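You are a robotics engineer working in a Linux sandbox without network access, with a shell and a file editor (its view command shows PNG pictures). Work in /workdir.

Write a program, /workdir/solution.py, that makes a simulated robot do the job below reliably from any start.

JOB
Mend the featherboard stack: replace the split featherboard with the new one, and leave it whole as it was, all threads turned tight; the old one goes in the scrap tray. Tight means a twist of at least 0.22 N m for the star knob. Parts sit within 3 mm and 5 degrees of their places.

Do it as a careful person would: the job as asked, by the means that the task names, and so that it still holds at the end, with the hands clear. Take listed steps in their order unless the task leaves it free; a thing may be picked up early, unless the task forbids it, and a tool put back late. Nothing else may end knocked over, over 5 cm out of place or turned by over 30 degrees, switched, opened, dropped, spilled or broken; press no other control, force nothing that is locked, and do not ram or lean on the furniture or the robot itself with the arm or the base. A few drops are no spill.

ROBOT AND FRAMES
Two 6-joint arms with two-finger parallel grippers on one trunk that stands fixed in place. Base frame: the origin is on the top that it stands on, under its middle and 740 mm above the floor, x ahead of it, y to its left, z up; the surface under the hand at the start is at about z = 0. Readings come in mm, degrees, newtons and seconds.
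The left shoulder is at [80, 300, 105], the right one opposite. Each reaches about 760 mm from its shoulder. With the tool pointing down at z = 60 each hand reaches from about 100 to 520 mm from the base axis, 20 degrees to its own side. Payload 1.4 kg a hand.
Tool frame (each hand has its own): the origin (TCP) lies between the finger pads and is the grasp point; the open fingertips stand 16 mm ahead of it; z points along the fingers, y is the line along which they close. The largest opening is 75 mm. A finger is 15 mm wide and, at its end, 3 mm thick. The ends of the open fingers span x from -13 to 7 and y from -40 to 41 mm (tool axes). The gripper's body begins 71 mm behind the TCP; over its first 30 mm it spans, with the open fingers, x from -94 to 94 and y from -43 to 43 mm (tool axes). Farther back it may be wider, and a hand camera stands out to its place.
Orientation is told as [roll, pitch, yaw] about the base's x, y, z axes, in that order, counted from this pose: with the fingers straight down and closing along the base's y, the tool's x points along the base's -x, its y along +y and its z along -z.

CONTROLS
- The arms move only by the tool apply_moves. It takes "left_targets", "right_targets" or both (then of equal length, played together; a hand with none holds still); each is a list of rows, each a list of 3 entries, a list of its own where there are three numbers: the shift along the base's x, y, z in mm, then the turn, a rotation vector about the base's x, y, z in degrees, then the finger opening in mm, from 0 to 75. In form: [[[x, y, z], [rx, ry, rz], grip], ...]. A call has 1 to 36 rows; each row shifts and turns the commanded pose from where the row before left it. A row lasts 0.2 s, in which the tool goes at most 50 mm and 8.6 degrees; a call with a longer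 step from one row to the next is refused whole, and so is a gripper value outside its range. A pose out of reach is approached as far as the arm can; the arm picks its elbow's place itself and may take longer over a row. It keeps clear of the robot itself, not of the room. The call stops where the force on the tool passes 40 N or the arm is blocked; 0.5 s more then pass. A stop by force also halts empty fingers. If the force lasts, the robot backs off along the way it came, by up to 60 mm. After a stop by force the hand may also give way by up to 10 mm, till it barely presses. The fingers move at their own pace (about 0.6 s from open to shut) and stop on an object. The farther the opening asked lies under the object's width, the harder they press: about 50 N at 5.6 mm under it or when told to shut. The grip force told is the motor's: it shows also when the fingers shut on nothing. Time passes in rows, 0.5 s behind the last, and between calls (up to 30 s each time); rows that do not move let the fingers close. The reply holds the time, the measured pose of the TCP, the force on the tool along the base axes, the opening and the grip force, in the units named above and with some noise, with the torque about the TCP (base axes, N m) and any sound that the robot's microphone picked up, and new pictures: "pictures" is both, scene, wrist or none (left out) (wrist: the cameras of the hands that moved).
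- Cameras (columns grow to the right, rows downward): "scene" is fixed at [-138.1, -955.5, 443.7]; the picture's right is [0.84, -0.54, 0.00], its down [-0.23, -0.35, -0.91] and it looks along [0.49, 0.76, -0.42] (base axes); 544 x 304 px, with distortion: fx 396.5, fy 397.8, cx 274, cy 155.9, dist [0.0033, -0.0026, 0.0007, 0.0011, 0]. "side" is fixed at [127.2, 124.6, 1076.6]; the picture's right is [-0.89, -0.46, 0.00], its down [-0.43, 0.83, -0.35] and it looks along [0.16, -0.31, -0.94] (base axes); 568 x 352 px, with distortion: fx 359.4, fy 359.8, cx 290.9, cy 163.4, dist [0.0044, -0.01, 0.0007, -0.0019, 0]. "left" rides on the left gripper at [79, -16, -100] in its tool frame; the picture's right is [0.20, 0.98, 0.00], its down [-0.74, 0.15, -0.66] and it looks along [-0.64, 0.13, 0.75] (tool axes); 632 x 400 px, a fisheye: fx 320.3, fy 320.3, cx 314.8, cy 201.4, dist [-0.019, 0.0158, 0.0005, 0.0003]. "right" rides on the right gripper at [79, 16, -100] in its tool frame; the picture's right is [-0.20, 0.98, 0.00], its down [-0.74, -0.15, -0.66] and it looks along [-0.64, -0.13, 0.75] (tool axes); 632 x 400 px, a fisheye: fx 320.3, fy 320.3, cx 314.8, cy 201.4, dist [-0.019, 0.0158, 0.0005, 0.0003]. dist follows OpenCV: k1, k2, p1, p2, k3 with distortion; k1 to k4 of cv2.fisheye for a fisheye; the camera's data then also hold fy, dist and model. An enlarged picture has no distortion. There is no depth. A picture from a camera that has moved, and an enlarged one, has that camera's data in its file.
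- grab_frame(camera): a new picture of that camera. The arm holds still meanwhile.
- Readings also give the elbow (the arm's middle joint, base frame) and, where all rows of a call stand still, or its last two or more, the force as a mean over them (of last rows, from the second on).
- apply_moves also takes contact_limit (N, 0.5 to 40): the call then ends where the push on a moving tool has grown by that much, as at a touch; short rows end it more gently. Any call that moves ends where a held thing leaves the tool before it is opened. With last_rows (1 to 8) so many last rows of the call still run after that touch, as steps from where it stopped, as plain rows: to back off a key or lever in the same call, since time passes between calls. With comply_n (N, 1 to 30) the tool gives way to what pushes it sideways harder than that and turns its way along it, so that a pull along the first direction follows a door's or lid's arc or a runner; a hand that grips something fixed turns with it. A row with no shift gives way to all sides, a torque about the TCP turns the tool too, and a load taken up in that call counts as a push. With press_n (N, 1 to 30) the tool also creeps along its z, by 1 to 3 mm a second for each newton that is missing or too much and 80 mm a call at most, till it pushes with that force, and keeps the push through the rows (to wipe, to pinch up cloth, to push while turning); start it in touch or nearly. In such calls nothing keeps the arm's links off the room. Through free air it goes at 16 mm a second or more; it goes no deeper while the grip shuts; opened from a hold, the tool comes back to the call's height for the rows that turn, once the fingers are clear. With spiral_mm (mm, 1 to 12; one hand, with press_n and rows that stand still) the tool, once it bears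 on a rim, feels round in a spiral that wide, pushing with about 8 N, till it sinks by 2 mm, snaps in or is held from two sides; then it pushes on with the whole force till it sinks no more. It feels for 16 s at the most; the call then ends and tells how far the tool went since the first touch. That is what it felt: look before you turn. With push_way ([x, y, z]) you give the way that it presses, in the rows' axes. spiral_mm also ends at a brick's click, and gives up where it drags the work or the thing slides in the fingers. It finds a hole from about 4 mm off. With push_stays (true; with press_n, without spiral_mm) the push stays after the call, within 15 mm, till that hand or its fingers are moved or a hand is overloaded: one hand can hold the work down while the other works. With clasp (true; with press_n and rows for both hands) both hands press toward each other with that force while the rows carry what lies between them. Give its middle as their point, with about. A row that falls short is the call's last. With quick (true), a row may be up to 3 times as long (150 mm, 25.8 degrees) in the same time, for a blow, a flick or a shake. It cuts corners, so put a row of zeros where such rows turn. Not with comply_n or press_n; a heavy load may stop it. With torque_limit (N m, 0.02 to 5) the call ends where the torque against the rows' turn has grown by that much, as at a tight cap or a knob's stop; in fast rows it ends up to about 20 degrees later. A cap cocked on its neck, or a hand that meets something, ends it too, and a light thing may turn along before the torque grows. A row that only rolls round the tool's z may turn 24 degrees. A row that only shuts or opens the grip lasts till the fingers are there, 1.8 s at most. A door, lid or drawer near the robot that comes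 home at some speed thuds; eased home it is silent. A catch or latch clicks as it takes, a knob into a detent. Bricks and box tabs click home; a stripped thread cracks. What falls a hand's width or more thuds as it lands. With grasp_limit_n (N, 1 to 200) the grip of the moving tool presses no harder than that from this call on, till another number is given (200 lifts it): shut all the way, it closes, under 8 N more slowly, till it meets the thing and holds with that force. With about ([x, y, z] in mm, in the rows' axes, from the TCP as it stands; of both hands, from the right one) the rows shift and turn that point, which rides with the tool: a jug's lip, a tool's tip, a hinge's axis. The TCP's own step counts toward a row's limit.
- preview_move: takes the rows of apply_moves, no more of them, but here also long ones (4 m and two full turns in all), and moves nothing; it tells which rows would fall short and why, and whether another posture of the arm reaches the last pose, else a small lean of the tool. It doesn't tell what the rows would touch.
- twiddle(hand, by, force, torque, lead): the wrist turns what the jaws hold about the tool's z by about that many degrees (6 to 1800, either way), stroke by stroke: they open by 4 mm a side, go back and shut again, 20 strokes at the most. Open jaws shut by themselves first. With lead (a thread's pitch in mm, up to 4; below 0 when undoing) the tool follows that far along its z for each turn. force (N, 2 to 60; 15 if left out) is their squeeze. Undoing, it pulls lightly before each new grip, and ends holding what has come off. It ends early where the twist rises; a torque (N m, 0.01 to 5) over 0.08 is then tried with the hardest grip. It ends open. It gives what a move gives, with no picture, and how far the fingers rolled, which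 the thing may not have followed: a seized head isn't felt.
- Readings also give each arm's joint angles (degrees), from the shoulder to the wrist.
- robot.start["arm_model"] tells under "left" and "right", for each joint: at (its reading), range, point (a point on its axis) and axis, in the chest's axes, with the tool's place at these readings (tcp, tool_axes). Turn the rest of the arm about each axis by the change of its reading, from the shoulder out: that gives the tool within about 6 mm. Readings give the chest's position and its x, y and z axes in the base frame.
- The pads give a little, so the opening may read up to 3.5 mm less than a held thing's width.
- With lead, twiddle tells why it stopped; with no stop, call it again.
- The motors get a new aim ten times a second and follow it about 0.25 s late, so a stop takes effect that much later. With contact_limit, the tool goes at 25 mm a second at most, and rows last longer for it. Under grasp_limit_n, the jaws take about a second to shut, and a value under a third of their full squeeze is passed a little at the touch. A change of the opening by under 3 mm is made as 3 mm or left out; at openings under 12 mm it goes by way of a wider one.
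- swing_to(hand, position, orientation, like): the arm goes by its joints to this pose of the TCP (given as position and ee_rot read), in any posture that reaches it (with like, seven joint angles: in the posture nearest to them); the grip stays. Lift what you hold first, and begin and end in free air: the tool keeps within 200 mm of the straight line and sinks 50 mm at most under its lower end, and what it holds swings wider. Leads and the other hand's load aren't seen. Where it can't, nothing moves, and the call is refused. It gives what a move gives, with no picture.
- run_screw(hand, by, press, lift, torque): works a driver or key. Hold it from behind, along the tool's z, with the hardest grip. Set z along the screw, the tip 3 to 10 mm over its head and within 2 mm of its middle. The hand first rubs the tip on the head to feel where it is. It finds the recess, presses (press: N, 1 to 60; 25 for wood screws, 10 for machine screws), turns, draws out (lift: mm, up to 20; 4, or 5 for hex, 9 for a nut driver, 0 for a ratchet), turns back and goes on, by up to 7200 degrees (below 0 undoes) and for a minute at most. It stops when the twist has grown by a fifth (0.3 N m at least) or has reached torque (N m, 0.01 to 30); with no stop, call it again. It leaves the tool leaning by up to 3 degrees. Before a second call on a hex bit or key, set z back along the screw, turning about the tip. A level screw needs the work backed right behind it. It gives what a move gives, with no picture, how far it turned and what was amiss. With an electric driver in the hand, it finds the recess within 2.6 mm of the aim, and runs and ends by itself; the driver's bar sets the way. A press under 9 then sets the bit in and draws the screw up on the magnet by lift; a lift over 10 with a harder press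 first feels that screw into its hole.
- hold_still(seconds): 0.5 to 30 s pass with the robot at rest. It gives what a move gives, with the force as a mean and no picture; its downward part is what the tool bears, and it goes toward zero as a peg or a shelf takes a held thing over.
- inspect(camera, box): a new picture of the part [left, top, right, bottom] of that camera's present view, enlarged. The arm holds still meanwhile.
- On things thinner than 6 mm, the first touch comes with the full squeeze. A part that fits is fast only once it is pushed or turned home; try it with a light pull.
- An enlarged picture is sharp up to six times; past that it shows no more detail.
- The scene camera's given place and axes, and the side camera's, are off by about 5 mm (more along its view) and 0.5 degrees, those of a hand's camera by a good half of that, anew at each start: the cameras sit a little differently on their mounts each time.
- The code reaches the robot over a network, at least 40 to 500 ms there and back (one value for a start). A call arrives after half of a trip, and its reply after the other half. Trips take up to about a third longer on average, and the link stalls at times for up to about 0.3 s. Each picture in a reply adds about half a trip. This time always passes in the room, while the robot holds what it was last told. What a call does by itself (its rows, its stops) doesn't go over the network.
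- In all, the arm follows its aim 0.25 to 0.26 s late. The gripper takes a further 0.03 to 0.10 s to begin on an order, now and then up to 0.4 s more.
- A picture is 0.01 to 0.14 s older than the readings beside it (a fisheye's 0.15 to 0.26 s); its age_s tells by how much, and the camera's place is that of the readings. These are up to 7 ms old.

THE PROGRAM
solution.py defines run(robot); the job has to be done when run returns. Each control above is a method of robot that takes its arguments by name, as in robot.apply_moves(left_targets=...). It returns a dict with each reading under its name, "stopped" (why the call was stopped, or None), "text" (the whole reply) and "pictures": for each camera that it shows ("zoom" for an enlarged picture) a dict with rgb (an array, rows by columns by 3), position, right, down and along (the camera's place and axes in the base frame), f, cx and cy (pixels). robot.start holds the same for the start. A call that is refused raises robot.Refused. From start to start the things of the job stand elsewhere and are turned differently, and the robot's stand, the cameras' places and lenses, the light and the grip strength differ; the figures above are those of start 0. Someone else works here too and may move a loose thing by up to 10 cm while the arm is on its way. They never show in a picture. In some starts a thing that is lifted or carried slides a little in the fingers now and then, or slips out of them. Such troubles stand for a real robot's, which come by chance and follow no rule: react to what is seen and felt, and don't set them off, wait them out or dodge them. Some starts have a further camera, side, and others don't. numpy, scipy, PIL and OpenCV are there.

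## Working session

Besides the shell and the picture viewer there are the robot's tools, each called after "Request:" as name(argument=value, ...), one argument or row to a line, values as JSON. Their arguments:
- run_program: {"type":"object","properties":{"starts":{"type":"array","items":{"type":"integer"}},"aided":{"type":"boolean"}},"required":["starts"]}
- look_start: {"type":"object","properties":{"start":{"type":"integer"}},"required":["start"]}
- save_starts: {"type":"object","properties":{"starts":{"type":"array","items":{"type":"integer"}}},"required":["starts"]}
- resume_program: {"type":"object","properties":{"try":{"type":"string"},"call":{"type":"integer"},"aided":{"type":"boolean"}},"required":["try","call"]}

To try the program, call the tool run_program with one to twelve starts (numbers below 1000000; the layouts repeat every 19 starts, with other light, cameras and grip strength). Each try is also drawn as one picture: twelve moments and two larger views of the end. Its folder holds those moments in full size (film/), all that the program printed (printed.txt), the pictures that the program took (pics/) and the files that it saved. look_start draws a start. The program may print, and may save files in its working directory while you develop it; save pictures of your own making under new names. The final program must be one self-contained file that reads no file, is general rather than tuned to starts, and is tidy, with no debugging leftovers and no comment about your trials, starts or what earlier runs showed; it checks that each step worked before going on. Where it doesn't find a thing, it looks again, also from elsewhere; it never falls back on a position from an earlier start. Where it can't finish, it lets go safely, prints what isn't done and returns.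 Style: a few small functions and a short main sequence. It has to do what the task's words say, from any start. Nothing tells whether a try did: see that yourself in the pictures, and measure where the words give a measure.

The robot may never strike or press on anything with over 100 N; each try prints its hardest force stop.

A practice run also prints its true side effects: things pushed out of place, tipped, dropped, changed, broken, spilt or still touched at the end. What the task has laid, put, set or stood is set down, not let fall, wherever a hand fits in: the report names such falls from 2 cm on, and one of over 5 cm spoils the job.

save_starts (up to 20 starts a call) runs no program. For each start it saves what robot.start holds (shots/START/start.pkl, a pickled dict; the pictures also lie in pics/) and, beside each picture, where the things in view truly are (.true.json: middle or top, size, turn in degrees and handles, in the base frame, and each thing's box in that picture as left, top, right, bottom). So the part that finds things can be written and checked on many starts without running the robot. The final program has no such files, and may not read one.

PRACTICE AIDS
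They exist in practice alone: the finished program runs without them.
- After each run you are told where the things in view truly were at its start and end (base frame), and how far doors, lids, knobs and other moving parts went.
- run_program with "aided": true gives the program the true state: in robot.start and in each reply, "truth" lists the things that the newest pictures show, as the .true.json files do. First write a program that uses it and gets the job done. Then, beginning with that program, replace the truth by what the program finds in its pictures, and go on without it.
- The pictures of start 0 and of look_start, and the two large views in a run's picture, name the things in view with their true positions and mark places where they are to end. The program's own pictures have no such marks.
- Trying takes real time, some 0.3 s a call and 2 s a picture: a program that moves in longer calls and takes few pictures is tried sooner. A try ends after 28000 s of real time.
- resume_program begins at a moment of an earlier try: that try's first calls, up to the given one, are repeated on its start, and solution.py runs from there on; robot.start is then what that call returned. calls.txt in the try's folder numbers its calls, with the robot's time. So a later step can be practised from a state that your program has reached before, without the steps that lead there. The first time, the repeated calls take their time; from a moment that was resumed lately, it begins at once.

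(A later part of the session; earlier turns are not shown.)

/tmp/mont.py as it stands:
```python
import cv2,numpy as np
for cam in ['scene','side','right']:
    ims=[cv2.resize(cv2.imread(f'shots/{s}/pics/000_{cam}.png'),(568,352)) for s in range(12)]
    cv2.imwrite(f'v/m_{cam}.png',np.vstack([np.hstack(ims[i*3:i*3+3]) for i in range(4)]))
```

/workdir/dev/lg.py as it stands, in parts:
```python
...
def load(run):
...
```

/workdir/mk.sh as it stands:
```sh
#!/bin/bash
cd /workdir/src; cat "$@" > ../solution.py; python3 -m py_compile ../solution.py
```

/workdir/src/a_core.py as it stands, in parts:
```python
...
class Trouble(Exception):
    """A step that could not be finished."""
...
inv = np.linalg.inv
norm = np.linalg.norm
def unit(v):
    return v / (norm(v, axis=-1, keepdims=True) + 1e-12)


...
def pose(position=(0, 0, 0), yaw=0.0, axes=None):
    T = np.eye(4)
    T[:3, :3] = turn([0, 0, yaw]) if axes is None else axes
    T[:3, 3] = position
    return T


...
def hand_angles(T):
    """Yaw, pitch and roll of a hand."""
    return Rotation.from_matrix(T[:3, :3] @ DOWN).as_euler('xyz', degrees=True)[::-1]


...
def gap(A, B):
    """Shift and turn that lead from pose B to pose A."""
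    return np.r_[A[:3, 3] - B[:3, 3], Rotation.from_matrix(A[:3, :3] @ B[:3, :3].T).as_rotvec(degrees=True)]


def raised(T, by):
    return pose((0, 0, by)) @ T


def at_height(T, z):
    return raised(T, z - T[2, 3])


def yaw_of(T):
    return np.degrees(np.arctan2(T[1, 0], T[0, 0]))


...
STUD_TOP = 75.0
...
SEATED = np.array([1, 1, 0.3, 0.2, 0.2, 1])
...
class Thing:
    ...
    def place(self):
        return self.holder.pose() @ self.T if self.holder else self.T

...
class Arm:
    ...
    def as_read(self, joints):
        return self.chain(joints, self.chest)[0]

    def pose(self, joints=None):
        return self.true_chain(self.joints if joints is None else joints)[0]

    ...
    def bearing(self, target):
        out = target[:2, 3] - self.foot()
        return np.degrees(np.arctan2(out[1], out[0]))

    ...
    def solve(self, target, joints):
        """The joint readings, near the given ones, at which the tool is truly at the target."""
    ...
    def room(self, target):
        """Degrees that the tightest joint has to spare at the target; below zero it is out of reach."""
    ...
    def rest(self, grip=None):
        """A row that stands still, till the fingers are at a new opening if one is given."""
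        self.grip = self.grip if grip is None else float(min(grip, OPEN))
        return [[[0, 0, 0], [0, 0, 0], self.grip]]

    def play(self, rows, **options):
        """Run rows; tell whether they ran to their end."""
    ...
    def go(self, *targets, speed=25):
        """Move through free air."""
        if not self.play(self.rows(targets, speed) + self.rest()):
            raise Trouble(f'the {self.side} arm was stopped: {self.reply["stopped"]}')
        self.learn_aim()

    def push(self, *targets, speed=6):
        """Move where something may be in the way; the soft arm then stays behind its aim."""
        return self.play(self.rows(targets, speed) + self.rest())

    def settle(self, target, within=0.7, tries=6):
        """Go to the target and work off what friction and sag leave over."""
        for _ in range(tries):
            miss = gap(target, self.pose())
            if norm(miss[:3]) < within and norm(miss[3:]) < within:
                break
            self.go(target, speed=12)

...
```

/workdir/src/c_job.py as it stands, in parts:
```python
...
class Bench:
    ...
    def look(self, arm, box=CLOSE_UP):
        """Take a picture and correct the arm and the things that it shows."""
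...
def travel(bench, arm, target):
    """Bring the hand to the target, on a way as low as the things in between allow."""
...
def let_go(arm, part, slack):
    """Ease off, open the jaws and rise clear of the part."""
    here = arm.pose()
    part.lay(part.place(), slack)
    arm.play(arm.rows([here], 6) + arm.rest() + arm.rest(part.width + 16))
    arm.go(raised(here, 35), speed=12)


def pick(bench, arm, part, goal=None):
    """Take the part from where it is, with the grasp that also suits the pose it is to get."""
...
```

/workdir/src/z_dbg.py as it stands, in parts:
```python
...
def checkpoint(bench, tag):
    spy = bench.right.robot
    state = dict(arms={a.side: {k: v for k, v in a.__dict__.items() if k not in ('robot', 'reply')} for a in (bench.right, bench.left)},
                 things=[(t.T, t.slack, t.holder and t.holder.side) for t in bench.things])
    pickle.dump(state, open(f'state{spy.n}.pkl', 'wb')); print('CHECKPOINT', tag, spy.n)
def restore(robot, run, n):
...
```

View /workdir/start0/pics/000_scene.png

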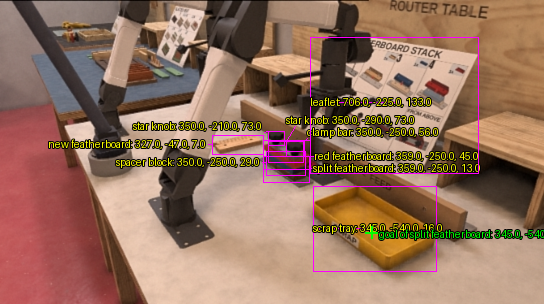

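View /workdir/start0/pics/000_right.png

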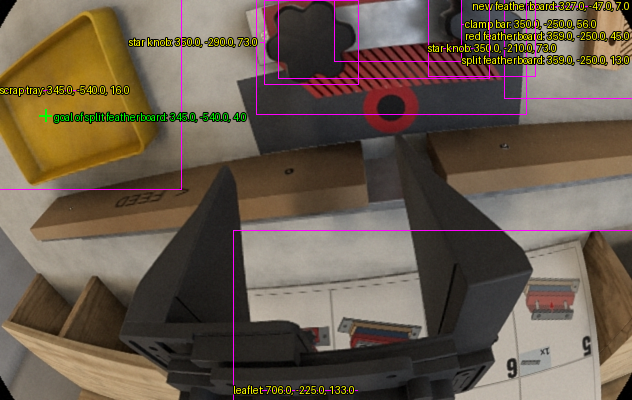

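```bash
cd /workdir && ls runs runs/010_start0 runs/008_start0 && tail -40 runs/010_start0/printed.txt | cut -c1-260 && cat dev/lg.py dev/mont.py
```

```text
runs:
002_start0
003_start0
003_start6
003_start8
004_start0
005_start0
006_start0
007_start0
008_start0
009_start0
009_start6
009_start9
010_start0

runs/008_start0:
calls.txt
film
film.png
fit001.jpg
fit002.jpg
fit003.jpg
fit004.jpg
fit005.jpg
fit006.jpg
fit007.jpg
fit008.jpg
fit009.jpg
fit010.jpg
fit011.jpg
fit012.jpg
fit013.jpg
fit014.jpg
fit015.jpg
fit016.jpg
fit017.jpg
fit018.jpg
fit019.jpg
fit020.jpg
fit021.jpg
fit022.jpg
fit023.jpg
fit024.jpg
fit025.jpg
fit026.jpg
fit027.jpg
fit028.jpg
fit029.jpg
fit030.jpg
fit031.jpg
fit032.jpg
fit033.jpg
fit034.jpg
fit035.jpg
fit036.jpg
fit037.jpg
fit038.jpg
fit039.jpg
fit040.jpg
fit041.jpg
fit042.jpg
log.pkl
pics
printed.txt
solution.py
start.pkl
state134.pkl
state153.pkl
state168.pkl
state183.pkl
state216.pkl
state72.pkl

runs/010_start0:
calls.txt
film
film.png
fit001.jpg
fit002.jpg
fit003.jpg
fit004.jpg
fit005.jpg
fit006.jpg
fit007.jpg
fit008.jpg
log.pkl
pics
printed.txt
solution.py
start.pkl
state17.pkl
  fit 1 at [-22.1 202.   58.9  -3.1   0.   -0. ] moved [ 0.9 -2.6  0.  -0.2  0.1 -0.4] [station 0.95/81] [new featherboard 0.62/179 [ 0.9 -2.1  0.   0.   0.  -0.7]]
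  fit 2 at [-21.6 201.6  20.   -3.3  -0.2   0.2] moved [-0.3 -0.5 -0.1 -0.1  0.  -0. ] [station 1.00/7] [new featherboard 0.56/204]
  fit 3 at [-22.  202.2  47.4  -3.2   0.7  -0.6] moved [ 0.4  0.4 -0.   0.1 -0.1  0. ] [station 0.94/68] [new featherboard 0.71/172 [ 0.6  0.4 -0.7 -0.2  0.7 -0.2]]
  fit 4 at [  8.9   0.3 102.2 -89.2  -0.6  -1.1] moved [-0.3  2.8  0.7  0.  -0.1  0.6] [station 0.83/269] [scrap tray 0.18/17 [-0.7  2.   0.   0.   0.   0.6]] [spacer 1.00/92 [-0.3 -0.7  0.   0.   0.  -0.1]] [clamp bar 0.88/33 [ 0.   1.1  0.   0.   0.  -0.2]] 
  fit 5 at [  8.7  -1.   97.7 -90.1  -0.8  -0.1] moved [-0.  -0.7  0.1 -0.1  0.  -0.1] [station 0.83/266] [scrap tray 0.20/15 [0.5 2.  0.  0.  0.  0.1]] [spacer 0.99/86] [clamp bar 0.85/33] [star knob 1 0.92/83] [star knob 2 0.65/34 [ 0.   0.1  0.   0.   0.  -
CHECKPOINT over 17
(0, 0) [ 0.8  0.4 79.2  0.  -0.1 -0.1] [-0.4  0.1 74.8  0.  -0.   0.1] [ 0.4 -0.7 68.5  0.1 -0.2  0.2] [-0.6, -0.2, 0.3]
(1, 0) [ 1.3 -0.3 78.8 -0.1 -0.1  0.1] [ 2.2  0.2 75.6 -0.1 -0.3  0.2] [ 2.4  0.  74.9  0.2 -0.6  0.3] [1.0, -0.5, 4.5]
(2, 0) [ 1.4 -0.3 78.5 -0.3  0.1  0.3] [ 3.  -1.3 75.8  0.3 -0.3 -0.2] [ 2.7 -0.9 74.9  0.3 -0.7 -0.1] [-0.1, 0.0, 4.9]
(3, 0) [ 3.6  1.1 79.  -0.1 -0.1  0. ] [ 4.6  1.  75.9 -0.1 -0.3 -0.1] [ 4.8  0.9 74.7  0.1 -0.6  0. ] [-0.1, -0.8, 4.6]
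  fit 6 at [ 13.3   0.6  99.3 -90.1  -0.7   0.1] moved [ 0.2  0.   0.  -0.  -0.  -0. ] [station 0.81/265] [scrap tray 0.26/19 [ 1.8  1.   0.   0.   0.  -2.5]] [spacer 0.99/84] [clamp bar 0.74/27] [star knob 1 0.89/89] [star knob 2 0.56/34] [new featherboard 0.
(-1, 0) [-1.  -0.3 79.  -0.2 -0.1  0.2] [-1.7 -0.6 75.3 -0.2 -0.1  0.1] [-1.6 -0.4 74.9 -0.  -0.4  0.2] [0.4, -1.0, 3.5]
(-2, 0) [-2.2 -0.4 78.8 -0.  -0.1  0.1] [-2.3  0.1 75.1 -0.1 -0.1 -0.2] [-2.1  0.4 74.7  0.2 -0.2 -0.1] [1.4, -0.4, 7.7]
(-3, 0) [-4.  -0.4 78.6 -0.   0.1 -0. ] [-1.   0.1 77.5 -0.  -0.5  0.1] [-1.3  0.6 74.7  0.1 -0.5  0.2] [0.6, -2.4, 5.7]
(0, 1) [-0.5  0.6 78.5 -0.   0.  -0. ] [-0.6  1.1 74.7 -0.1 -0.1 -0. ] [ 0.4  0.9 69.5 -0.  -0.4 -0. ] [0.2, -0.5, -0.2]
(0, 2) [ 0.3  1.8 79.3 -0.1 -0.1 -0.1] [ 0.4  1.5 75.7 -0.1 -0.3 -0.1] [ 0.2  1.6 68.2 -0.1 -0.3 -0.1] [-0.6, -1.3, -0.1]
(0, 3) [-0.6  3.6 78.6 -0.2  0.1  0.1] [ 1.8  2.9 75.3  0.  -0.3 -0.1] [ 1.5  3.9 74.9  0.1 -0.3  0.1] [-0.2, 0.4, 7.3]
  fit 7 at [  9.9   3.6  97.8 -90.1  -0.8  -0.1] moved [-0.2 -0.5 -0.2 -0.   0.  -0.1] [station 0.85/274] [scrap tray 0.20/30 [ 0.9  1.7  0.   0.   0.  -0.2]] [spacer 0.99/84] [clamp bar 0.90/31] [star knob 1 0.91/86] [star knob 2 0.67/39 [-0.3  0.1  0.   0.  
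(0, -1) [ 0.1 -1.1 78.5 -0.1 -0.1  0. ] [ 0.3 -1.3 75.4 -0.1 -0.1  0. ] [ 1.  -1.6 69.3 -0.1 -0.2  0. ] [-0.9, 0.0, 0.1]
(0, -2) [ 0.1 -2.1 79.  -0.1  0.1  0.1] [-0.4 -2.7 74.7  0.1 -0.2 -0.1] [ 0.9 -2.4 68.8  0.3 -0.6 -0. ] [-1.2, 0.8, -0.7]
(0, -3) [ 0.5 -3.  79.   0.2 -0.3  0. ] [-0.6 -3.2 75.1  0.2 -0.1 -0.1] [-0.5 -3.4 74.6  0.2 -0.2 -0.1] [0.9, -0.4, 6.0]
(0, 0) [-0.   0.2 79.4 -0.2 -0.2  0.1] [ 0.3 -0.6 74.7 -0.1 -0.1 -0.1] [ 0.7 -1.3 67.9 -0.2  0.1 -0. ] [0.2, -0.3, -0.6]
  fit 8 at [ 10.4  -0.5  98.6 -90.   -1.   -0.4] moved [ 0.1  0.3  0.2 -0.  -0.   0. ] [station 0.82/272] [scrap tray 0.21/14 [ 1.1  1.8  0.   0.   0.  -0.3]] [spacer 0.99/87] [clamp bar 0.79/33] [star knob 1 0.92/84] [star knob 2 0.61/33 [ 0.2 -0.1  0.   0.  
import pickle,sys,numpy as np
exec(open('/workdir/src/a_core.py').read()); exec(open('/workdir/src/c_job.py').read())
np.set_printoptions(suppress=True,linewidth=200,precision=2)
class R: pass
def load(run):
    L=pickle.load(open(f'/workdir/runs/{run}/log.pkl','rb'))
    pics={}
    for e in L:
        if e[0]!='fit':
            for p in e[2].get('pictures',{}).values():
                if 'call' in p: pics[p['call']]=p
    F={}
    for e in L:
        if e[0]=='fit':
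            f=e[1]; f['view']=View(pics[f['pic']]); f['poses']={}
            hand=f['camera']@inv(f['mount'])
            for (n,T,s,h),P in zip(f['things'],f['post']): f['poses'][n]=(hand@P if h else P,h)
            F[f['n']]=f
    return L,F
def grad(view,cam,P,way):
    C=inv(cam); p=carry(C,P); ok=view.shows(p)
    px=view.project(p); al=unit(view.project(p+0.1*way@C[:3,:3].T)-px); ac=al[:,::-1]*(-1,1)
    s=view.sample(px[:,None]+np.array([-.8,.8])[:,None]*ac[:,None])
    return np.minimum(norm((s[:,1]-s[:,0])/(s.sum(1)+30),axis=1),.25)*ok
def circle(c,r,n=48):
    a=np.arange(n)*2*np.pi/n
    return np.array(c)+r*np.c_[np.cos(a),np.sin(a),0*a], np.c_[-np.sin(a),np.cos(a),0*a]
import cv2,numpy as np,sys
def mont(files,out,cols=3,w=632,h=400):
    ims=[]
    for f in files:
        im=cv2.imread(f) if isinstance(f,str) else f
        s=min(w/im.shape[1],h/im.shape[0]); im=cv2.resize(im,None,fx=s,fy=s,interpolation=cv2.INTER_AREA if s<1 else cv2.INTER_CUBIC)
        c=np.zeros((h,w,3),np.uint8); c[:im.shape[0],:im.shape[1]]=im[:h,:w]
        if isinstance(f,str): cv2.putText(c,f.split('/')[-1],(4,14),0,.45,(0,255,255),1)
        ims.append(c)
    while len(ims)%cols: ims.append(np.zeros((h,w,3),np.uint8))
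    cv2.imwrite(out,np.vstack([np.hstack(ims[i:i+cols]) for i in range(0,len(ims),cols)]))
if __name__=='__main__':
    mont(sys.argv[5:],sys.argv[1],int(sys.argv[2]),int(sys.argv[3]),int(sys.argv[4]))
```

```bash
cd /workdir && cat > src/x7.py <<'EOF'
def where(arm, part):
    P = part.place(); return np.r_[P[:3, 3], gap(P, np.eye(4))[3:]].round(1)

def slip_over(bench, arm, part, goal):
    """Bring the holes of the held part over the tips of the studs, circling if it comes to bear on them."""
    def hand(z, x=0.0, y=0.0):
        return pose((x, y, 0)) @ at_height(goal, STUD_TOP + z) @ inv(part.T)

    for _ in range(3):
        travel(bench, arm, hand(10))
        for z in (4, 3):
            bench.look(arm)
            arm.settle(hand(z), 0.6)
        print('hover', where(arm, part))
        arm.push(hand(-8), speed=2)
        for radius in (2, 3.5, 5, None):
            print('  now', where(arm, part), arm.reply['right_contact_force'])
            if part.place()[2, 3] < STUD_TOP - 3:
                return
            if radius:
                arm.push(*[hand(-8, radius * np.cos(a), radius * np.sin(a)) for a in np.arange(17) * np.pi / 8], hand(-8))
        arm.push(hand(10))
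    raise Trouble(f'the {part.name} would not go on')

def stack(bench, arm, part):
    goal = min((part.seat @ pose(yaw=a) for a in range(0, 360, part.period)), key=lambda T: -arm.room(raised(T, 60) @ inv(part.T)))
    slip_over(bench, arm, part, goal)
    arm.push(raised(goal, -5) @ inv(part.T), speed=5)
    print('seated', where(arm, part), arm.reply['right_contact_force'])
    let_go(arm, part, SEATED)
    part.T = goal
    bench.look(arm)

def run(robot):
    bench = restore(robot, '008_start0', 216); arm = bench.right
    for part in (bench.new, bench.spacer, bench.red, bench.bar):
        pick(bench, arm, part, part.seat)
        stack(bench, arm, part)
        checkpoint(bench, part.name)
    knob = bench.knobs[0]
    pick(bench, arm, knob)
    start = arm.bearing(knob.seat) + 90
    goal = knob.seat @ pose(yaw=start - hand_angles(knob.T @ np.eye(4) if False else inv(knob.T))[0])
    slip_over(bench, arm, knob, goal)
    checkpoint(bench, 'knob on')
EOF
./mk.sh a_core.py c_job.py x0.py x7.py z_dbg.py
```

```text
(no output)
```

Request:
resume_program(
  try="008_start0",
  call=216,
  aided=true,
)

```text
start 0: the program ran to its end; ended at 645 s after 153 calls; force stops 0; side effects: feather knob1 is still touched; picture: runs/011_start0/film.png
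truly, at the start (base frame, mm): new featherboard middle [327.0, -47.0, 7.0], turned -3.0 degrees; spacer block middle [350.0, -250.0, 29.0], turned -90.0 degrees; red featherboard middle [359.0, -250.0, 45.0], turned -90.0 degrees; clamp bar middle [350.0, -250.0, 56.0], turned -90.0 degrees; star knob middle [350.0, -210.0, 73.0], turned -90.0 degrees; star knob middle [350.0, -290.0, 73.0], turned -90.0 degrees; split featherboard middle [359.0, -250.0, 13.0], turned -90.0 degrees; scrap tray top [345.0, -540.0, 4.0], turned -90.0 degrees; scrap tray middle [345.0, -540.0, 16.0], turned -90.0 degrees; leaflet middle [706.0, -225.0, 133.0], turned -88.0 degrees
truly, at the end (base frame, mm): new featherboard middle [360.0, -250.0, 13.0], turned -90.0 degrees; spacer block middle [351.0, -250.0, 29.0], turned -90.0 degrees; red featherboard middle [360.0, -250.0, 45.0], turned -90.0 degrees; clamp bar middle [351.0, -249.0, 56.0], turned 90.0 degrees; star knob middle [278.0, -191.0, 13.0], turned 83.0 degrees; star knob middle [351.0, -290.0, 82.0], turned 155.0 degrees; split featherboard middle [346.0, -540.0, 11.0], turned -89.0 degrees; scrap tray top [342.0, -540.0, 4.0], turned -90.0 degrees; scrap tray middle [342.0, -540.0, 16.0], turned -90.0 degrees; leaflet middle [706.0, -225.0, 133.0], turned -88.0 degrees
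.  -0.1 -0.   0.2]] [star knob 1 0.80/85] [star knob 2 0.92/90]
CHECKPOINT clamp bar 105
  fit 25 at [-72.   -2.3  68.3  19.4  -0.5  -0.3] moved [ 0.5  0.5 -0.   0.1 -0.1  0. ] [station 0.85/137] [new featherboard 0.98/41] [spacer 0.85/52 [-1.2  0.  -0.1  0.  -0.  -0. ]] [red featherboard 0.84/38] [clamp bar 1.00/60] [star knob 1 0.81/84] [star knob 2 0.84/64 [ 0.1  0.6  0.   0.   0.  -0.2]]
  fit 26 at [-71.1  -2.8  29.4  19.1  -0.4  -0.3] moved [ 0.9 -0.1  1.3  0.  -0.2  0.1] [station 0.91/79] [new featherboard 1.00/27] [spacer 0.98/45] [red featherboard 1.00/22] [star knob 1 0.72/82] [star knob 2 0.84/44 [ 0.5 -0.4  0.   0.   0.   0.8]]
  fit 27 at [-85.8  -6.5  32.   19.2   3.6   2.1] moved [-0.5  0.  -0.3 -0.   0.1  0. ] [station 0.82/56] [new featherboard 1.00/16] [spacer 0.94/18] [red featherboard 1.00/1] [star knob 2 0.89/47 [-0.6  1.3  0.   0.   0.  -0.1]] [star knob 1 0.50/70 [ 2.4 -3.9  1.4  0.5  0.3 -0. ]]
  fit 28 at [-26.8 -35.6  83.8  90.9   3.9   6.4] moved [-1.3  0.8 -1.2  0.1  0.3 -0.1] [station 0.79/243] [new featherboard 0.95/20 [ 0.1 -0.8 -0.  -0.  -0.  -0.1]] [red featherboard 0.69/35] [clamp bar 0.98/45 [ 0.8  0.2  0.  -0.   0.   0. ]] [star knob 1 0.59/70 [ 0.1 -0.6  0.2  1.1  0.5 -0.2]]
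  fit 29 at [  0.3 -39.7 104.7  90.7  -0.2   1. ] moved [ 0.5 -1.5  0.1 -0.1 -0.1 -0.2] [station 0.87/352] [new featherboard 1.00/16 [0.6 0.2 0.  0.  0.  0.2]] [red featherboard 0.79/61] [clamp bar 1.00/73] [star knob 2 0.88/49 [ 0.4 -1.4  0.   0.   0.   0.2]] [star knob 1 0.57/72 [ 0.1 -0.2 -0.   0.7  0.3 -0.3]]
hover [  0.4 -40.2  78.3   0.   -0.1  61.9]
  now [  1.4 -40.   75.1  -0.3  -0.7  62. ] [-0.1, 0.3, 6.0]
  now [  1.6 -40.6  75.1  -0.3  -0.9  62. ] [0.3, 0.1, 5.6]
  now [  1.9 -40.5  74.9  -0.2  -0.7  61.8] [0.0, 0.9, 3.9]
  now [  2.  -40.9  74.7  -0.4  -0.9  61.6] [0.5, 0.7, 6.7]
  fit 30 at [  1.3 -39.9 110.7  91.   -0.5   1.9] moved [ 0.2  0.  -0.   0.  -0.  -0. ] [station 0.90/362] [new featherboard 1.00/16] [red featherboard 0.80/64] [clamp bar 0.99/75] [star knob 2 0.91/53] [star knob 1 0.59/71 [ 0.1 -0.3 -0.2  0.6  0.3 -0.3]]
  fit 31 at [  0.7 -38.3 105.4  90.8  -1.    2.4] moved [-0.   0.4 -0.1  0.   0.   0.1] [station 0.89/352] [new featherboard 1.00/16] [red featherboard 0.82/73] [clamp bar 1.00/77] [star knob 2 0.90/52] [star knob 1 0.63/71]
hover [ -0.1 -39.9  77.4  -0.   -0.1  61.3]
  now [  0.8 -39.6  75.4  -0.2  -0.5  61.4] [1.1, 0.9, 5.1]
  now [  0.5 -41.3  69.4   0.   -0.1  61.8] [1.0, 0.3, 1.5]
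CHECKPOINT knob on 153
```

```bash
cd /workdir && grep -v "^  fit" runs/011_start0/printed.txt | cut -c1-200; cd runs/011_start0; python3 ../../dev/mont.py ../../v/a.png 3 500 500 fit025.jpg fit026.jpg fit027.jpg fit028.jpg fit029.jpg fit031.jpg
```

```text
hover [-0.3 -0.2 78.3  0.1 -0.  -0.1]
  now [ 0.9 -0.5 69.4 -0.  -0.6  0. ] [0.2, 1.0, 0.2]
seated [ 0.9 -0.5  6.5  0.1 -0.4  0.1] [-0.2, -0.2, 2.4]
CHECKPOINT new featherboard 23
hover [ 0.2  0.3 77.6 -0.   0.1 -0. ]
  now [ 0.4 -0.9 69.5 -0.  -0.2 -0. ] [0.2, 0.1, 1.0]
seated [ 0.9 -0.8 20.  -0.  -0.4 -0.1] [-0.2, 0.5, 1.2]
CHECKPOINT spacer 50
hover [ 0.4 -0.3 77.9 -0.2 -0.1  0. ]
  now [ 0.4  0.4 69.4 -0.1 -0.4  0. ] [0.0, -1.0, -1.4]
seated [ 0.3 -0.4 38.5 -0.1 -0.5 -0.1] [1.0, 1.1, 3.2]
CHECKPOINT red featherboard 77
hover [   0.5   -0.    78.1   -0.4   -0.1 -180. ]
  now [ -0.7  -0.4  66.8   0.2  -0.3 180. ] [0.5, -0.3, -0.3]
seated [ -0.2   0.2  53.2  -0.6  -0.3 179.8] [0.6, 0.4, 2.6]
CHECKPOINT clamp bar 105
hover [  0.4 -40.2  78.3   0.   -0.1  61.9]
  now [  1.4 -40.   75.1  -0.3  -0.7  62. ] [-0.1, 0.3, 6.0]
  now [  1.6 -40.6  75.1  -0.3  -0.9  62. ] [0.3, 0.1, 5.6]
  now [  1.9 -40.5  74.9  -0.2  -0.7  61.8] [0.0, 0.9, 3.9]
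  now [  2.  -40.9  74.7  -0.4  -0.9  61.6] [0.5, 0.7, 6.7]
hover [ -0.1 -39.9  77.4  -0.   -0.1  61.3]
  now [  0.8 -39.6  75.4  -0.2  -0.5  61.4] [1.1, 0.9, 5.1]
  now [  0.5 -41.3  69.4   0.   -0.1  61.8] [1.0, 0.3, 1.5]
CHECKPOINT knob on 153
```

View /workdir/v/a.png

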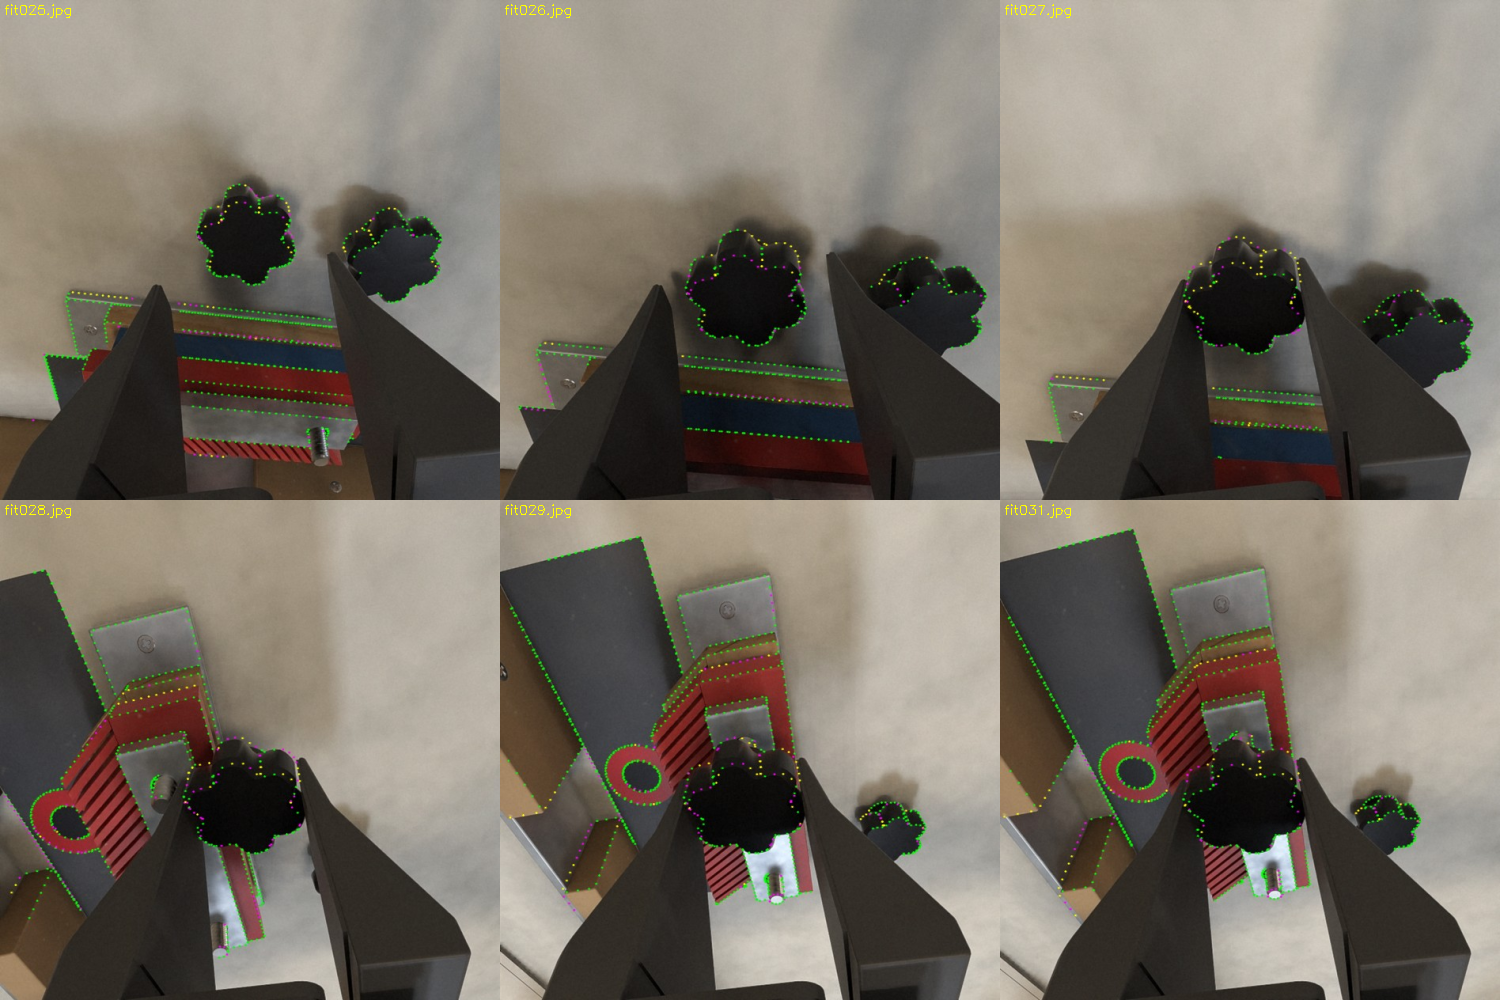

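```bash
cd /workdir && cat > dev/calls.py <<'EOF'
import pickle,sys,numpy as np
np.set_printoptions(suppress=True,linewidth=220,precision=1)
L=pickle.load(open(f'/workdir/runs/{sys.argv[1]}/log.pkl','rb'))
a,b=int(sys.argv[2]),int(sys.argv[3]); n=0
for e in L:
    if e[0] in('fit','start'): continue
    n+=1
    if not a<=n<=b: continue
    k,r=e[1],e[2]
    s='left' if 'left_targets' in k or k.get('camera')=='left' else 'right'
    if e[0]=='apply_moves':
        rows=k[s+'_targets']
        print(n,s[0],len(rows),np.sum([x[0] for x in rows],0),np.sum([x[1] for x in rows],0),rows[-1][2],{q:v for q,v in k.items() if 'targets' not in q} or '','->',r[s+'_position'],r[s+'_ee_rot'],r[s+'_width'],'F',r[s+'_contact_force'],'Tz',r[s+'_torque'][2],r['time'],r['stopped'] or '')
        if len(sys.argv)>4: print(r['text'])
    else: print(n,e[0],k)
EOF
python3 dev/calls.py 011_start0 105 128
```

```text
105 inspect {'camera': 'right', 'box': [160, 0, 470, 310]}
106 r 14 [-72.4  -2.9 -38.9] [  1.7   5.8 -70.5] 58.0  -> [276.2, -247.0, 65.6] [3.2, -3.8, 19.5] 58.1 F [1.0, 1.9, 0.7] Tz 0.0 577.5 
107 inspect {'camera': 'right', 'box': [160, 0, 470, 310]}
108 r 2 [ -1.1  -0.  -21.7] [ 0.   0.4 -0.1] 58.0  -> [275.1, -246.0, 43.2] [3.2, -3.3, 19.6] 58.1 F [-0.9, -0.7, 0.5] Tz 0.02 579.3 
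109 r 4 [ -0.3  -0.6 -20.4] [ 0.1  0.1 -0.1] 58.0  -> [275.9, -246.9, 27.9] [3.2, -3.5, 19.4] 57.7 F [-1.0, 0.9, 4.4] Tz -0.02 580.7 
110 r 2 [-1.3 -0.2 -5.6] [0.2 0.3 0.1] 58.0  -> [276.1, -247.2, 26.7] [2.9, -3.9, 19.3] 57.7 F [-1.3, 1.5, 9.2] Tz 0.01 581.7 
111 r 2 [-1.5  0.1 -4.4] [0.3 0.8 0.2] 58.0  -> [275.8, -247.5, 26.2] [3.1, -3.8, 19.7] 57.7 F [-4.0, 1.3, 12.1] Tz -0.03 582.7 
112 r 2 [-1.2  0.4 -3.9] [ 0.2  0.6 -0.2] 58.0  -> [275.7, -247.6, 26.0] [3.1, -3.8, 19.7] 57.7 F [-4.3, 2.6, 15.0] Tz 0.02 583.7 
113 r 2 [-1.1  0.5 -3.7] [ 0.2  0.6 -0.2] 58.0  -> [275.8, -247.5, 25.7] [3.1, -3.8, 19.5] 57.7 F [-4.5, 2.6, 17.3] Tz 0.04 584.7 
114 r 2 [-1.2  0.4 -3.4] [ 0.2  0.6 -0. ] 58.0  -> [275.8, -247.1, 25.5] [3.2, -3.4, 19.1] 57.7 F [-6.2, 2.6, 20.8] Tz 0.06 585.7 
115 r 2 [-0.6  0.  -1.6] [0.1 0.1 0.2] 58.0  -> [276.0, -247.5, 25.4] [3.2, -3.4, 19.1] 57.7 F [-5.7, 3.5, 22.8] Tz 0.04 586.7 
116 inspect {'camera': 'right', 'box': [160, 0, 470, 310]}
117 r 2 [-1.5  0.  -2.8] [ 0.1  0.3 -0.1] 58.0  -> [275.9, -247.4, 23.3] [3.2, -3.5, 19.1] 57.7 F [-5.8, 4.2, 22.9] Tz 0.08 588.4 
118 r 2 [-1.   0.1 -1.2] [0.1 0.3 0. ] 58.0  -> [275.4, -247.6, 22.8] [3.2, -3.4, 19.1] 57.4 F [-6.5, 3.6, 22.9] Tz 0.04 589.4 
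119 r 2 [-0.8  0.2 -0.9] [0.1 0.2 0. ] 58.0  -> [275.5, -247.5, 22.9] [3.2, -3.5, 19.1] 57.7 F [-5.0, 2.9, 23.6] Tz 0.04 590.4 
120 r 2 [-0.8  0.1 -1. ] [0.1 0.3 0. ] 58.0  -> [275.4, -247.5, 22.4] [3.2, -3.4, 19.1] 57.7 F [-5.3, 2.6, 25.4] Tz 0.04 591.4 
121 r 2 [-0.8  0.1 -0.7] [0.1 0.2 0. ] 58.0  -> [275.4, -247.6, 22.3] [3.2, -3.4, 19.1] 57.7 F [-4.4, 3.3, 25.1] Tz 0.02 592.4 
122 r 2 [-0.8  0.2 -0.6] [0.1 0.2 0. ] 58.0  -> [275.5, -247.9, 22.4] [3.2, -3.2, 19.1] 57.4 F [-6.7, 3.8, 25.5] Tz 0.03 593.4 
123 r 1 [0 0 0] [0 0 0] 0.0  -> [274.3, -251.7, 20.7] [3.0, -2.5, 18.9] 37.7 F [-2.1, 1.0, 25.1] Tz -0.07 594.8 
124 r 6 [ 0.  -4.  33.9] [-0.6  0.5 -0.2] 0.0  -> [261.9, -251.2, 27.8] [5.6, 0.3, 19.1] 37.7 F [-2.0, 0.3, -0.1] Tz 0.01 596.6 
125 inspect {'camera': 'right', 'box': [160, 0, 470, 310]}
126 r 15 [ 74.8 -32.7  50.9] [-1.9 -5.5 72.3] 0.0  -> [322.0, -281.2, 78.2] [4.3, -0.5, 90.5] 37.7 F [-3.1, 1.4, 1.9] Tz 0.03 600.8 
127 inspect {'camera': 'right', 'box': [160, 0, 470, 310]}
128 r 4 [28.6 -4.3 23.8] [ 4.  -5.6  0.6] 0.0  -> [326.8, -285.8, 88.8] [4.8, -5.5, 90.4] 37.7 F [-5.8, 0.5, -3.4] Tz -0.02 603.1 
```

```bash
cd /workdir && head -3 runs/011_start0/calls.txt | cut -c1-200; tail -3 runs/011_start0/calls.txt | cut -c1-200; ls runs/011_start0/*.pkl; python3 dev/calls.py 011_start0 128 153
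```

```text
1 2.7 s apply_moves
2 2.8 s inspect
3 5.2 s apply_moves
367 639.0 s apply_moves
368 641.0 s apply_moves
369 645.4 s apply_moves
runs/011_start0/log.pkl
runs/011_start0/start.pkl
runs/011_start0/state105.pkl
runs/011_start0/state153.pkl
runs/011_start0/state23.pkl
runs/011_start0/state50.pkl
runs/011_start0/state77.pkl
128 r 4 [28.6 -4.3 23.8] [ 4.  -5.6  0.6] 0.0  -> [326.8, -285.8, 88.8] [4.8, -5.5, 90.4] 37.7 F [-5.8, 0.5, -3.4] Tz -0.02 603.1 
129 r 4 [23.8  0.3 13.2] [-1.  -6.2  0.4] 0.0  -> [386.7, -284.6, 112.9] [-10.1, -3.9, 92.2] 37.7 F [0.0, -0.2, -0.6] Tz 0.02 604.5 
130 r 5 [-36.1  -0.9 -10.9] [ 0.2  8.7 -0.2] 0.0  -> [353.6, -287.9, 103.7] [-2.0, -3.5, 92.1] 37.7 F [-1.4, -0.6, -0.5] Tz 0.0 606.1 
131 r 2 [-3.   2.4 -1.7] [ 0.9  0.6 -0.7] 0.0  -> [351.0, -285.3, 101.4] [-1.5, -4.4, 91.6] 37.7 F [1.0, 0.7, -0.8] Tz -0.01 607.1 
132 r 2 [-0.2 -0.1  0.3] [-0.   0.  -0.1] 0.0  -> [349.8, -284.4, 101.2] [-1.4, -4.4, 91.1] 37.7 F [0.9, -0.3, 0.1] Tz 0.01 608.1 
133 r 2 [ 0.4 -0.6  0.4] [-0.  -0.   0.1] 0.0  -> [349.9, -284.7, 101.1] [-1.4, -4.4, 91.1] 37.7 F [0.8, 0.0, 0.1] Tz 0.03 609.1 
134 inspect {'camera': 'right', 'box': [160, 0, 470, 310]}
135 r 2 [-0.1  1.1 -0.7] [0.4 0.8 0.1] 0.0  -> [350.5, -284.3, 101.2] [-0.7, -4.9, 91.5] 37.7 F [-0.7, 0.1, -1.1] Tz 0.03 611.2 
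136 r 7 [ -0.2   0.1 -11.2] [-0.   0.1 -0.1] 0.0  -> [351.2, -284.1, 98.1] [-1.4, -4.9, 91.6] 37.7 F [-0.1, 0.3, 6.0] Tz 0.0 613.2 
137 r 19 [ 0. -0. -0.] [-0. -0. -0.] 0.0  -> [351.4, -284.8, 98.2] [-1.5, -5.0, 91.6] 37.7 F [0.3, 0.1, 5.6] Tz -0.03 617.7 
138 r 19 [0. 0. 0.] [0. 0. 0.] 0.0  -> [351.8, -284.7, 98.0] [-1.3, -5.0, 91.4] 37.7 F [0.0, 0.9, 3.9] Tz -0.04 622.1 
139 r 19 [-0. -0.  0.] [0. 0. 0.] 0.0  -> [351.8, -285.1, 97.8] [-1.6, -4.9, 91.3] 37.7 F [0.5, 0.7, 6.7] Tz -0.02 626.5 
140 r 4 [ 0.1  0.  18. ] [-0. -0. -0.] 0.0  -> [351.8, -285.3, 107.1] [-0.7, -4.8, 91.3] 37.7 F [-1.3, -0.7, -0.3] Tz 0.02 627.9 
141 r 4 [-0. -0.  0.] [ 0. -0. -0.] 0.0  -> [350.7, -285.0, 107.0] [-0.5, -4.7, 91.3] 37.7 F [0.0, 0.0, -0.8] Tz 0.01 629.4 
142 inspect {'camera': 'right', 'box': [160, 0, 470, 310]}
143 r 2 [-0.5  0.4 -5.8] [ 0.4  0.6 -0.3] 0.0  -> [349.3, -283.9, 102.2] [-0.2, -5.2, 91.1] 37.7 F [0.4, -0.4, -0.6] Tz 0.01 631.1 
144 r 2 [ 0.3 -0.1 -0.3] [-0.   0.1 -0.1] 0.0  -> [350.2, -283.9, 101.9] [-0.1, -5.2, 91.1] 37.7 F [0.1, 0.8, -0.7] Tz -0.02 632.1 
145 inspect {'camera': 'right', 'box': [160, 0, 470, 310]}
146 r 2 [ 0.  -0.6 -1.2] [ 0.3  0.5 -0.4] 0.0  -> [349.9, -284.0, 101.3] [0.3, -5.3, 90.6] 37.7 F [-0.3, -0.2, -0.9] Tz -0.04 633.9 
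147 r 2 [ 0.1 -0.3 -0.4] [0.1 0.1 0. ] 0.0  -> [350.2, -284.9, 99.7] [0.7, -5.5, 90.6] 37.7 F [0.4, -0.5, -0.7] Tz -0.02 634.9 
148 r 2 [-0.1  0.2  0.4] [-0.  -0.1 -0. ] 0.0  -> [349.9, -284.9, 99.8] [0.8, -5.5, 90.6] 37.7 F [-0.9, 0.3, -0.9] Tz 0.03 635.9 
149 r 2 [0.1 0.2 0.4] [-0.  -0.2 -0. ] 0.0  -> [349.9, -284.9, 99.8] [0.8, -5.5, 90.6] 37.7 F [0.1, 0.4, -1.5] Tz 0.0 636.9 
150 r 2 [0.1 0.2 0.4] [-0.  -0.2 -0. ] 0.0  -> [349.8, -284.0, 99.9] [0.5, -5.5, 90.3] 37.7 F [-2.3, 0.0, -0.5] Tz 0.0 638.0 
151 r 2 [ 0.2 -0.3  0.3] [-0.  -0.   0.2] 0.0  -> [350.0, -284.5, 100.0] [0.4, -5.5, 90.3] 37.7 F [-0.9, -0.3, -0.9] Tz -0.03 639.0 
152 r 7 [  0.   -0.  -10.7] [-0.   0.   0.2] 0.0  -> [350.7, -284.2, 98.1] [0.0, -5.5, 90.4] 37.7 F [1.1, 0.9, 5.1] Tz 0.03 641.0 
153 r 19 [ 0. -0. -0.] [-0. -0. -0.] 0.0  -> [350.6, -285.9, 92.0] [0.4, -5.5, 90.8] 37.7 F [1.0, 0.3, 1.5] Tz 0.0 645.4 
```

```bash
cd /workdir && cat > dev/ff.py <<'EOF'
import pickle,sys,numpy as np,glob
np.set_printoptions(suppress=True,linewidth=220,precision=1)
for f in sorted(glob.glob('runs/*/log.pkl')):
    L=pickle.load(open(f,'rb'))
    F=[]
    for e in L:
        try:
            if e[0]=='apply_moves':
                s='left' if 'left_targets' in e[1] else 'right'
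                F.append(np.linalg.norm(e[2][s+'_contact_force']))
        except Exception as x: pass
    if F: print(f,len(F),np.percentile(F,[25,50,75,90,97,100]))
EOF
python3 dev/ff.py; ls runs/009_start6 runs/003_start6 | head -30; tail -5 runs/009_start9/printed.txt | cut -c1-250
```

```text
runs/004_start0/log.pkl 15 [0.8 1.  1.5 2.2 2.5 2.6]
runs/005_start0/log.pkl 168 [0.7 1.1 1.7 2.5 4.6 5.7]
runs/006_start0/log.pkl 71 [0.9 1.2 1.8 2.3 2.9 4.7]
runs/007_start0/log.pkl 1 [0.9 0.9 0.9 0.9 0.9 0.9]
runs/008_start0/log.pkl 175 [ 0.8  1.2  2.3  8.8 11.  12. ]
runs/009_start0/log.pkl 21 [0.7 0.9 1.2 1.4 1.6 1.8]
runs/009_start6/log.pkl 21 [0.5 0.9 1.3 1.5 1.8 1.8]
runs/009_start9/log.pkl 21 [0.8 0.9 1.4 1.8 2.5 3.5]
runs/010_start0/log.pkl 131 [0.7 1.1 1.4 2.  5.  7.8]
runs/011_start0/log.pkl 122 [ 0.9  1.3  2.7  9.1 24.6 26.6]
runs/003_start6:
calls.txt
film
film.png
log.pkl
pics
printed.txt
solution.py

runs/009_start6:
calls.txt
film
film.png
log.pkl
pics
printed.txt
solution.py
start.pkl
25 2 [-0.5  1.1 -0.2] [-0.5  1.2 -0.2] [-0.5  1.2 -0.2] [-0.5  1.2 -0.1] [-0.2, -0.8, 0.5]
6 0 [2.1 1.  1.7] [2.1 1.  1.7] [2.1 1.  1.7] [2.1 1.  1.7] [0.4, 0.1, 0.0]
6 0 [-0.2  0.8  0.3] [-0.1  0.8  0.3] [-0.1  0.8  0.3] [-0.1  0.8  0.4] [0.5, -1.0, -0.1]
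6 0 [3.  1.9 1.8] [3.  1.9 1.7] [3.  1.9 1.7] [3.  1.9 1.7] [0.3, -0.3, 0.0]
6 0 [-1.7  1.5  0.6] [-1.6  1.5  0.6] [-1.6  1.5  0.6] [-1.6  1.6  0.6] [-1.4, 0.5, 0.3]
```

```bash
cd /workdir && cat > src/x8.py <<'EOF'
def where(arm, part):
    P = part.place(); return np.r_[P[:3, 3], gap(P, np.eye(4))[3:]].round(1)

def run(robot):
    bench = restore(robot, '011_start0', 153); arm = bench.right
    part = knob = bench.knobs[0]
    goal = pose((0, -40, 60), yaw_of(knob.place()))
    def hand(z, x=0.0, y=0.0):
        return pose((x, y, 0)) @ at_height(goal, STUD_TOP + z) @ inv(part.T)
    arm.push(hand(6)); arm.go(hand(5)); bench.look(arm); arm.settle(hand(4)); bench.look(arm)
    rs = np.random.default_rng(1)
    for k in range(30):
        d = rs.uniform(-2, 2, 2)
        arm.push(hand(4, *d), speed=6)
        arm.push(hand(-7, *d), speed=3)
        print('peck', d.round(1), where(arm, part), arm.reply['right_contact_force'])
    for d in ((2.5, 0), (0, 2.5), (-2.5, 0), (0, -3), (2, 2)):
        arm.push(hand(6, *d)); arm.go(hand(5, *d)); arm.settle(hand(1.5, *d))
        a = where(arm, part)
        down = gap(arm.as_read(arm.solve(raised(arm.pose(), -5), arm.joints)), arm.as_read(arm.joints))[:3]
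        arm.play(arm.rest() * 3, press_n=6, spiral_mm=4, push_way=list(unit(down)))
        print('spiral', d, a, where(arm, part), arm.reply['text'])
        arm.aim = arm.joints
    checkpoint(bench, 'knob on')
EOF
./mk.sh a_core.py c_job.py x0.py x8.py z_dbg.py
```

```text
(no output)
```

Request:
resume_program(
  try="011_start0",
  call=369,
  aided=true,
)

```text
start 0: the program ran to its end; ended at 846 s after 109 calls; force stops 0; side effects: feather knob1 is still touched; picture: runs/012_start0/film.png
truly, at the start (base frame, mm): new featherboard middle [327.0, -47.0, 7.0], turned -3.0 degrees; spacer block middle [350.0, -250.0, 29.0], turned -90.0 degrees; red featherboard middle [359.0, -250.0, 45.0], turned -90.0 degrees; clamp bar middle [350.0, -250.0, 56.0], turned -90.0 degrees; star knob middle [350.0, -210.0, 73.0], turned -90.0 degrees; star knob middle [350.0, -290.0, 73.0], turned -90.0 degrees; split featherboard middle [359.0, -250.0, 13.0], turned -90.0 degrees; scrap tray top [345.0, -540.0, 4.0], turned -90.0 degrees; scrap tray middle [345.0, -540.0, 16.0], turned -90.0 degrees; leaflet middle [706.0, -225.0, 133.0], turned -88.0 degrees
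truly, at the end (base frame, mm): new featherboard middle [360.0, -250.0, 13.0], turned -90.0 degrees; spacer block middle [351.0, -250.0, 29.0], turned -90.0 degrees; red featherboard middle [360.0, -250.0, 45.0], turned -90.0 degrees; clamp bar middle [351.0, -249.0, 56.0], turned 90.0 degrees; star knob middle [278.0, -191.0, 13.0], turned 83.0 degrees; star knob middle [353.0, -287.0, 88.0], turned 155.0 degrees; split featherboard middle [346.0, -540.0, 11.0], turned -89.0 degrees; scrap tray top [342.0, -540.0, 4.0], turned -90.0 degrees; scrap tray middle [342.0, -540.0, 16.0], turned -90.0 degrees; leaflet middle [706.0, -225.0, 133.0], turned -88.0 degrees

right_elbow: [111.0, -292.0, 367.0]
right joints allow a turn about the tool's z of: [210.0, -30.0]
the right tool went since the first touch: [0.2, 0.2, 0.0]
chest position: [-0.1, -0.1, 105.1]
chest axes: [[1.0, 0.0, 0.0001], [0.0, 1.0, -0.0001], [-0.0001, 0.0001, 1.0]]
  call 103 apply_moves STOPPED: stopped in row 3 (right hand): it sank and bears again, or is held from two sides; the commanded pose is now the measured one
spiral (0, -3) [ -0.6 -43.1  75.9   0.5   0.1  61.8] [  0.7 -42.3  69.9   0.1   0.2  61.6] time: 823.5
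left_position: [395.4, 297.4, 112.6]
left_ee_rot: [-0.1, 1.9, 0.0]
left_contact_force: [0.3, 0.0, 1.0]
left_mean force: [0.19, -0.09, 0.04]
left_torque: [-0.01, -0.05, -0.01]
left_width: 75.1
left_finger_force: 0.2
left_joint angles: [0.4, 25.8, 0.0, 76.0, 80.1, 89.9, 0.3]
left_elbow: [194.9, 299.1, 342.9]
right_position: [350.8, -286.7, 92.2]
right_ee_rot: [1.4, -6.0, 90.1]
right_contact_force: [0.4, 0.2, -0.1]
right_mean force: [0.29, 1.06, 4.69]
right_torque: [-0.02, 0.02, 0.01]
right_width: 37.4
right_finger_force: 49.7
right_joint angles: [7.7, 6.0, 0.0, 104.9, 69.7, 83.9, -82.6]
right_elbow: [107.1, -294.0, 367.9]
right joints allow a turn about the tool's z of: [210.0, -30.0]
the right tool went since the first touch: [1.0, 0.4, -6.2]
chest position: [-0.1, -0.1, 105.1]
chest axes: [[1.0, 0.0, 0.0], [0.0, 1.0, 0.0], [0.0, 0.0, 1.0]]
stopped in row 3 (right hand): it sank and bears again, or is held from two sides; the commanded pose is now the measured one
spiral (2, 2) [  2.2 -38.3  76.    0.    0.   61.6] [  3.6 -39.4  74.6  -3.1  -0.8  61.4] time: 845.9
left_position: [395.4, 297.4, 112.6]
left_ee_rot: [-0.1, 1.9, 0.0]
left_contact_force: [-0.2, 0.3, -0.4]
left_mean force: [0.05, 0.02, 0.03]
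left_torque: [0.02, 0.02, 0.0]
left_width: 75.1
left_finger_force: 0.1
left_joint angles: [0.4, 25.8, 0.0, 76.0, 80.1, 89.9, 0.3]
left_elbow: [194.9, 299.1, 342.9]
right_position: [352.3, -282.6, 96.8]
right_ee_rot: [-0.7, -3.9, 90.0]
right_contact_force: [0.8, 0.7, 6.6]
right_mean force: [-0.22, 0.32, 6.5]
right_torque: [-0.04, 0.03, 0.0]
right_width: 37.4
right_finger_force: 49.8
right_joint angles: [9.8, 4.8, 0.0, 105.4, 68.4, 86.3, -80.1]
right_elbow: [101.0, -293.1, 367.9]
right joints allow a turn about the tool's z of: [210.0, -30.0]
the right tool went since the first touch: [0.3, 0.5, -0.1]
chest position: [-0.1, -0.1, 105.1]
chest axes: [[1.0, 0.0, 0.0001], [0.0, 1.0, -0.0001], [-0.0001, 0.0001, 1.0]]
CHECKPOINT knob on 109
```

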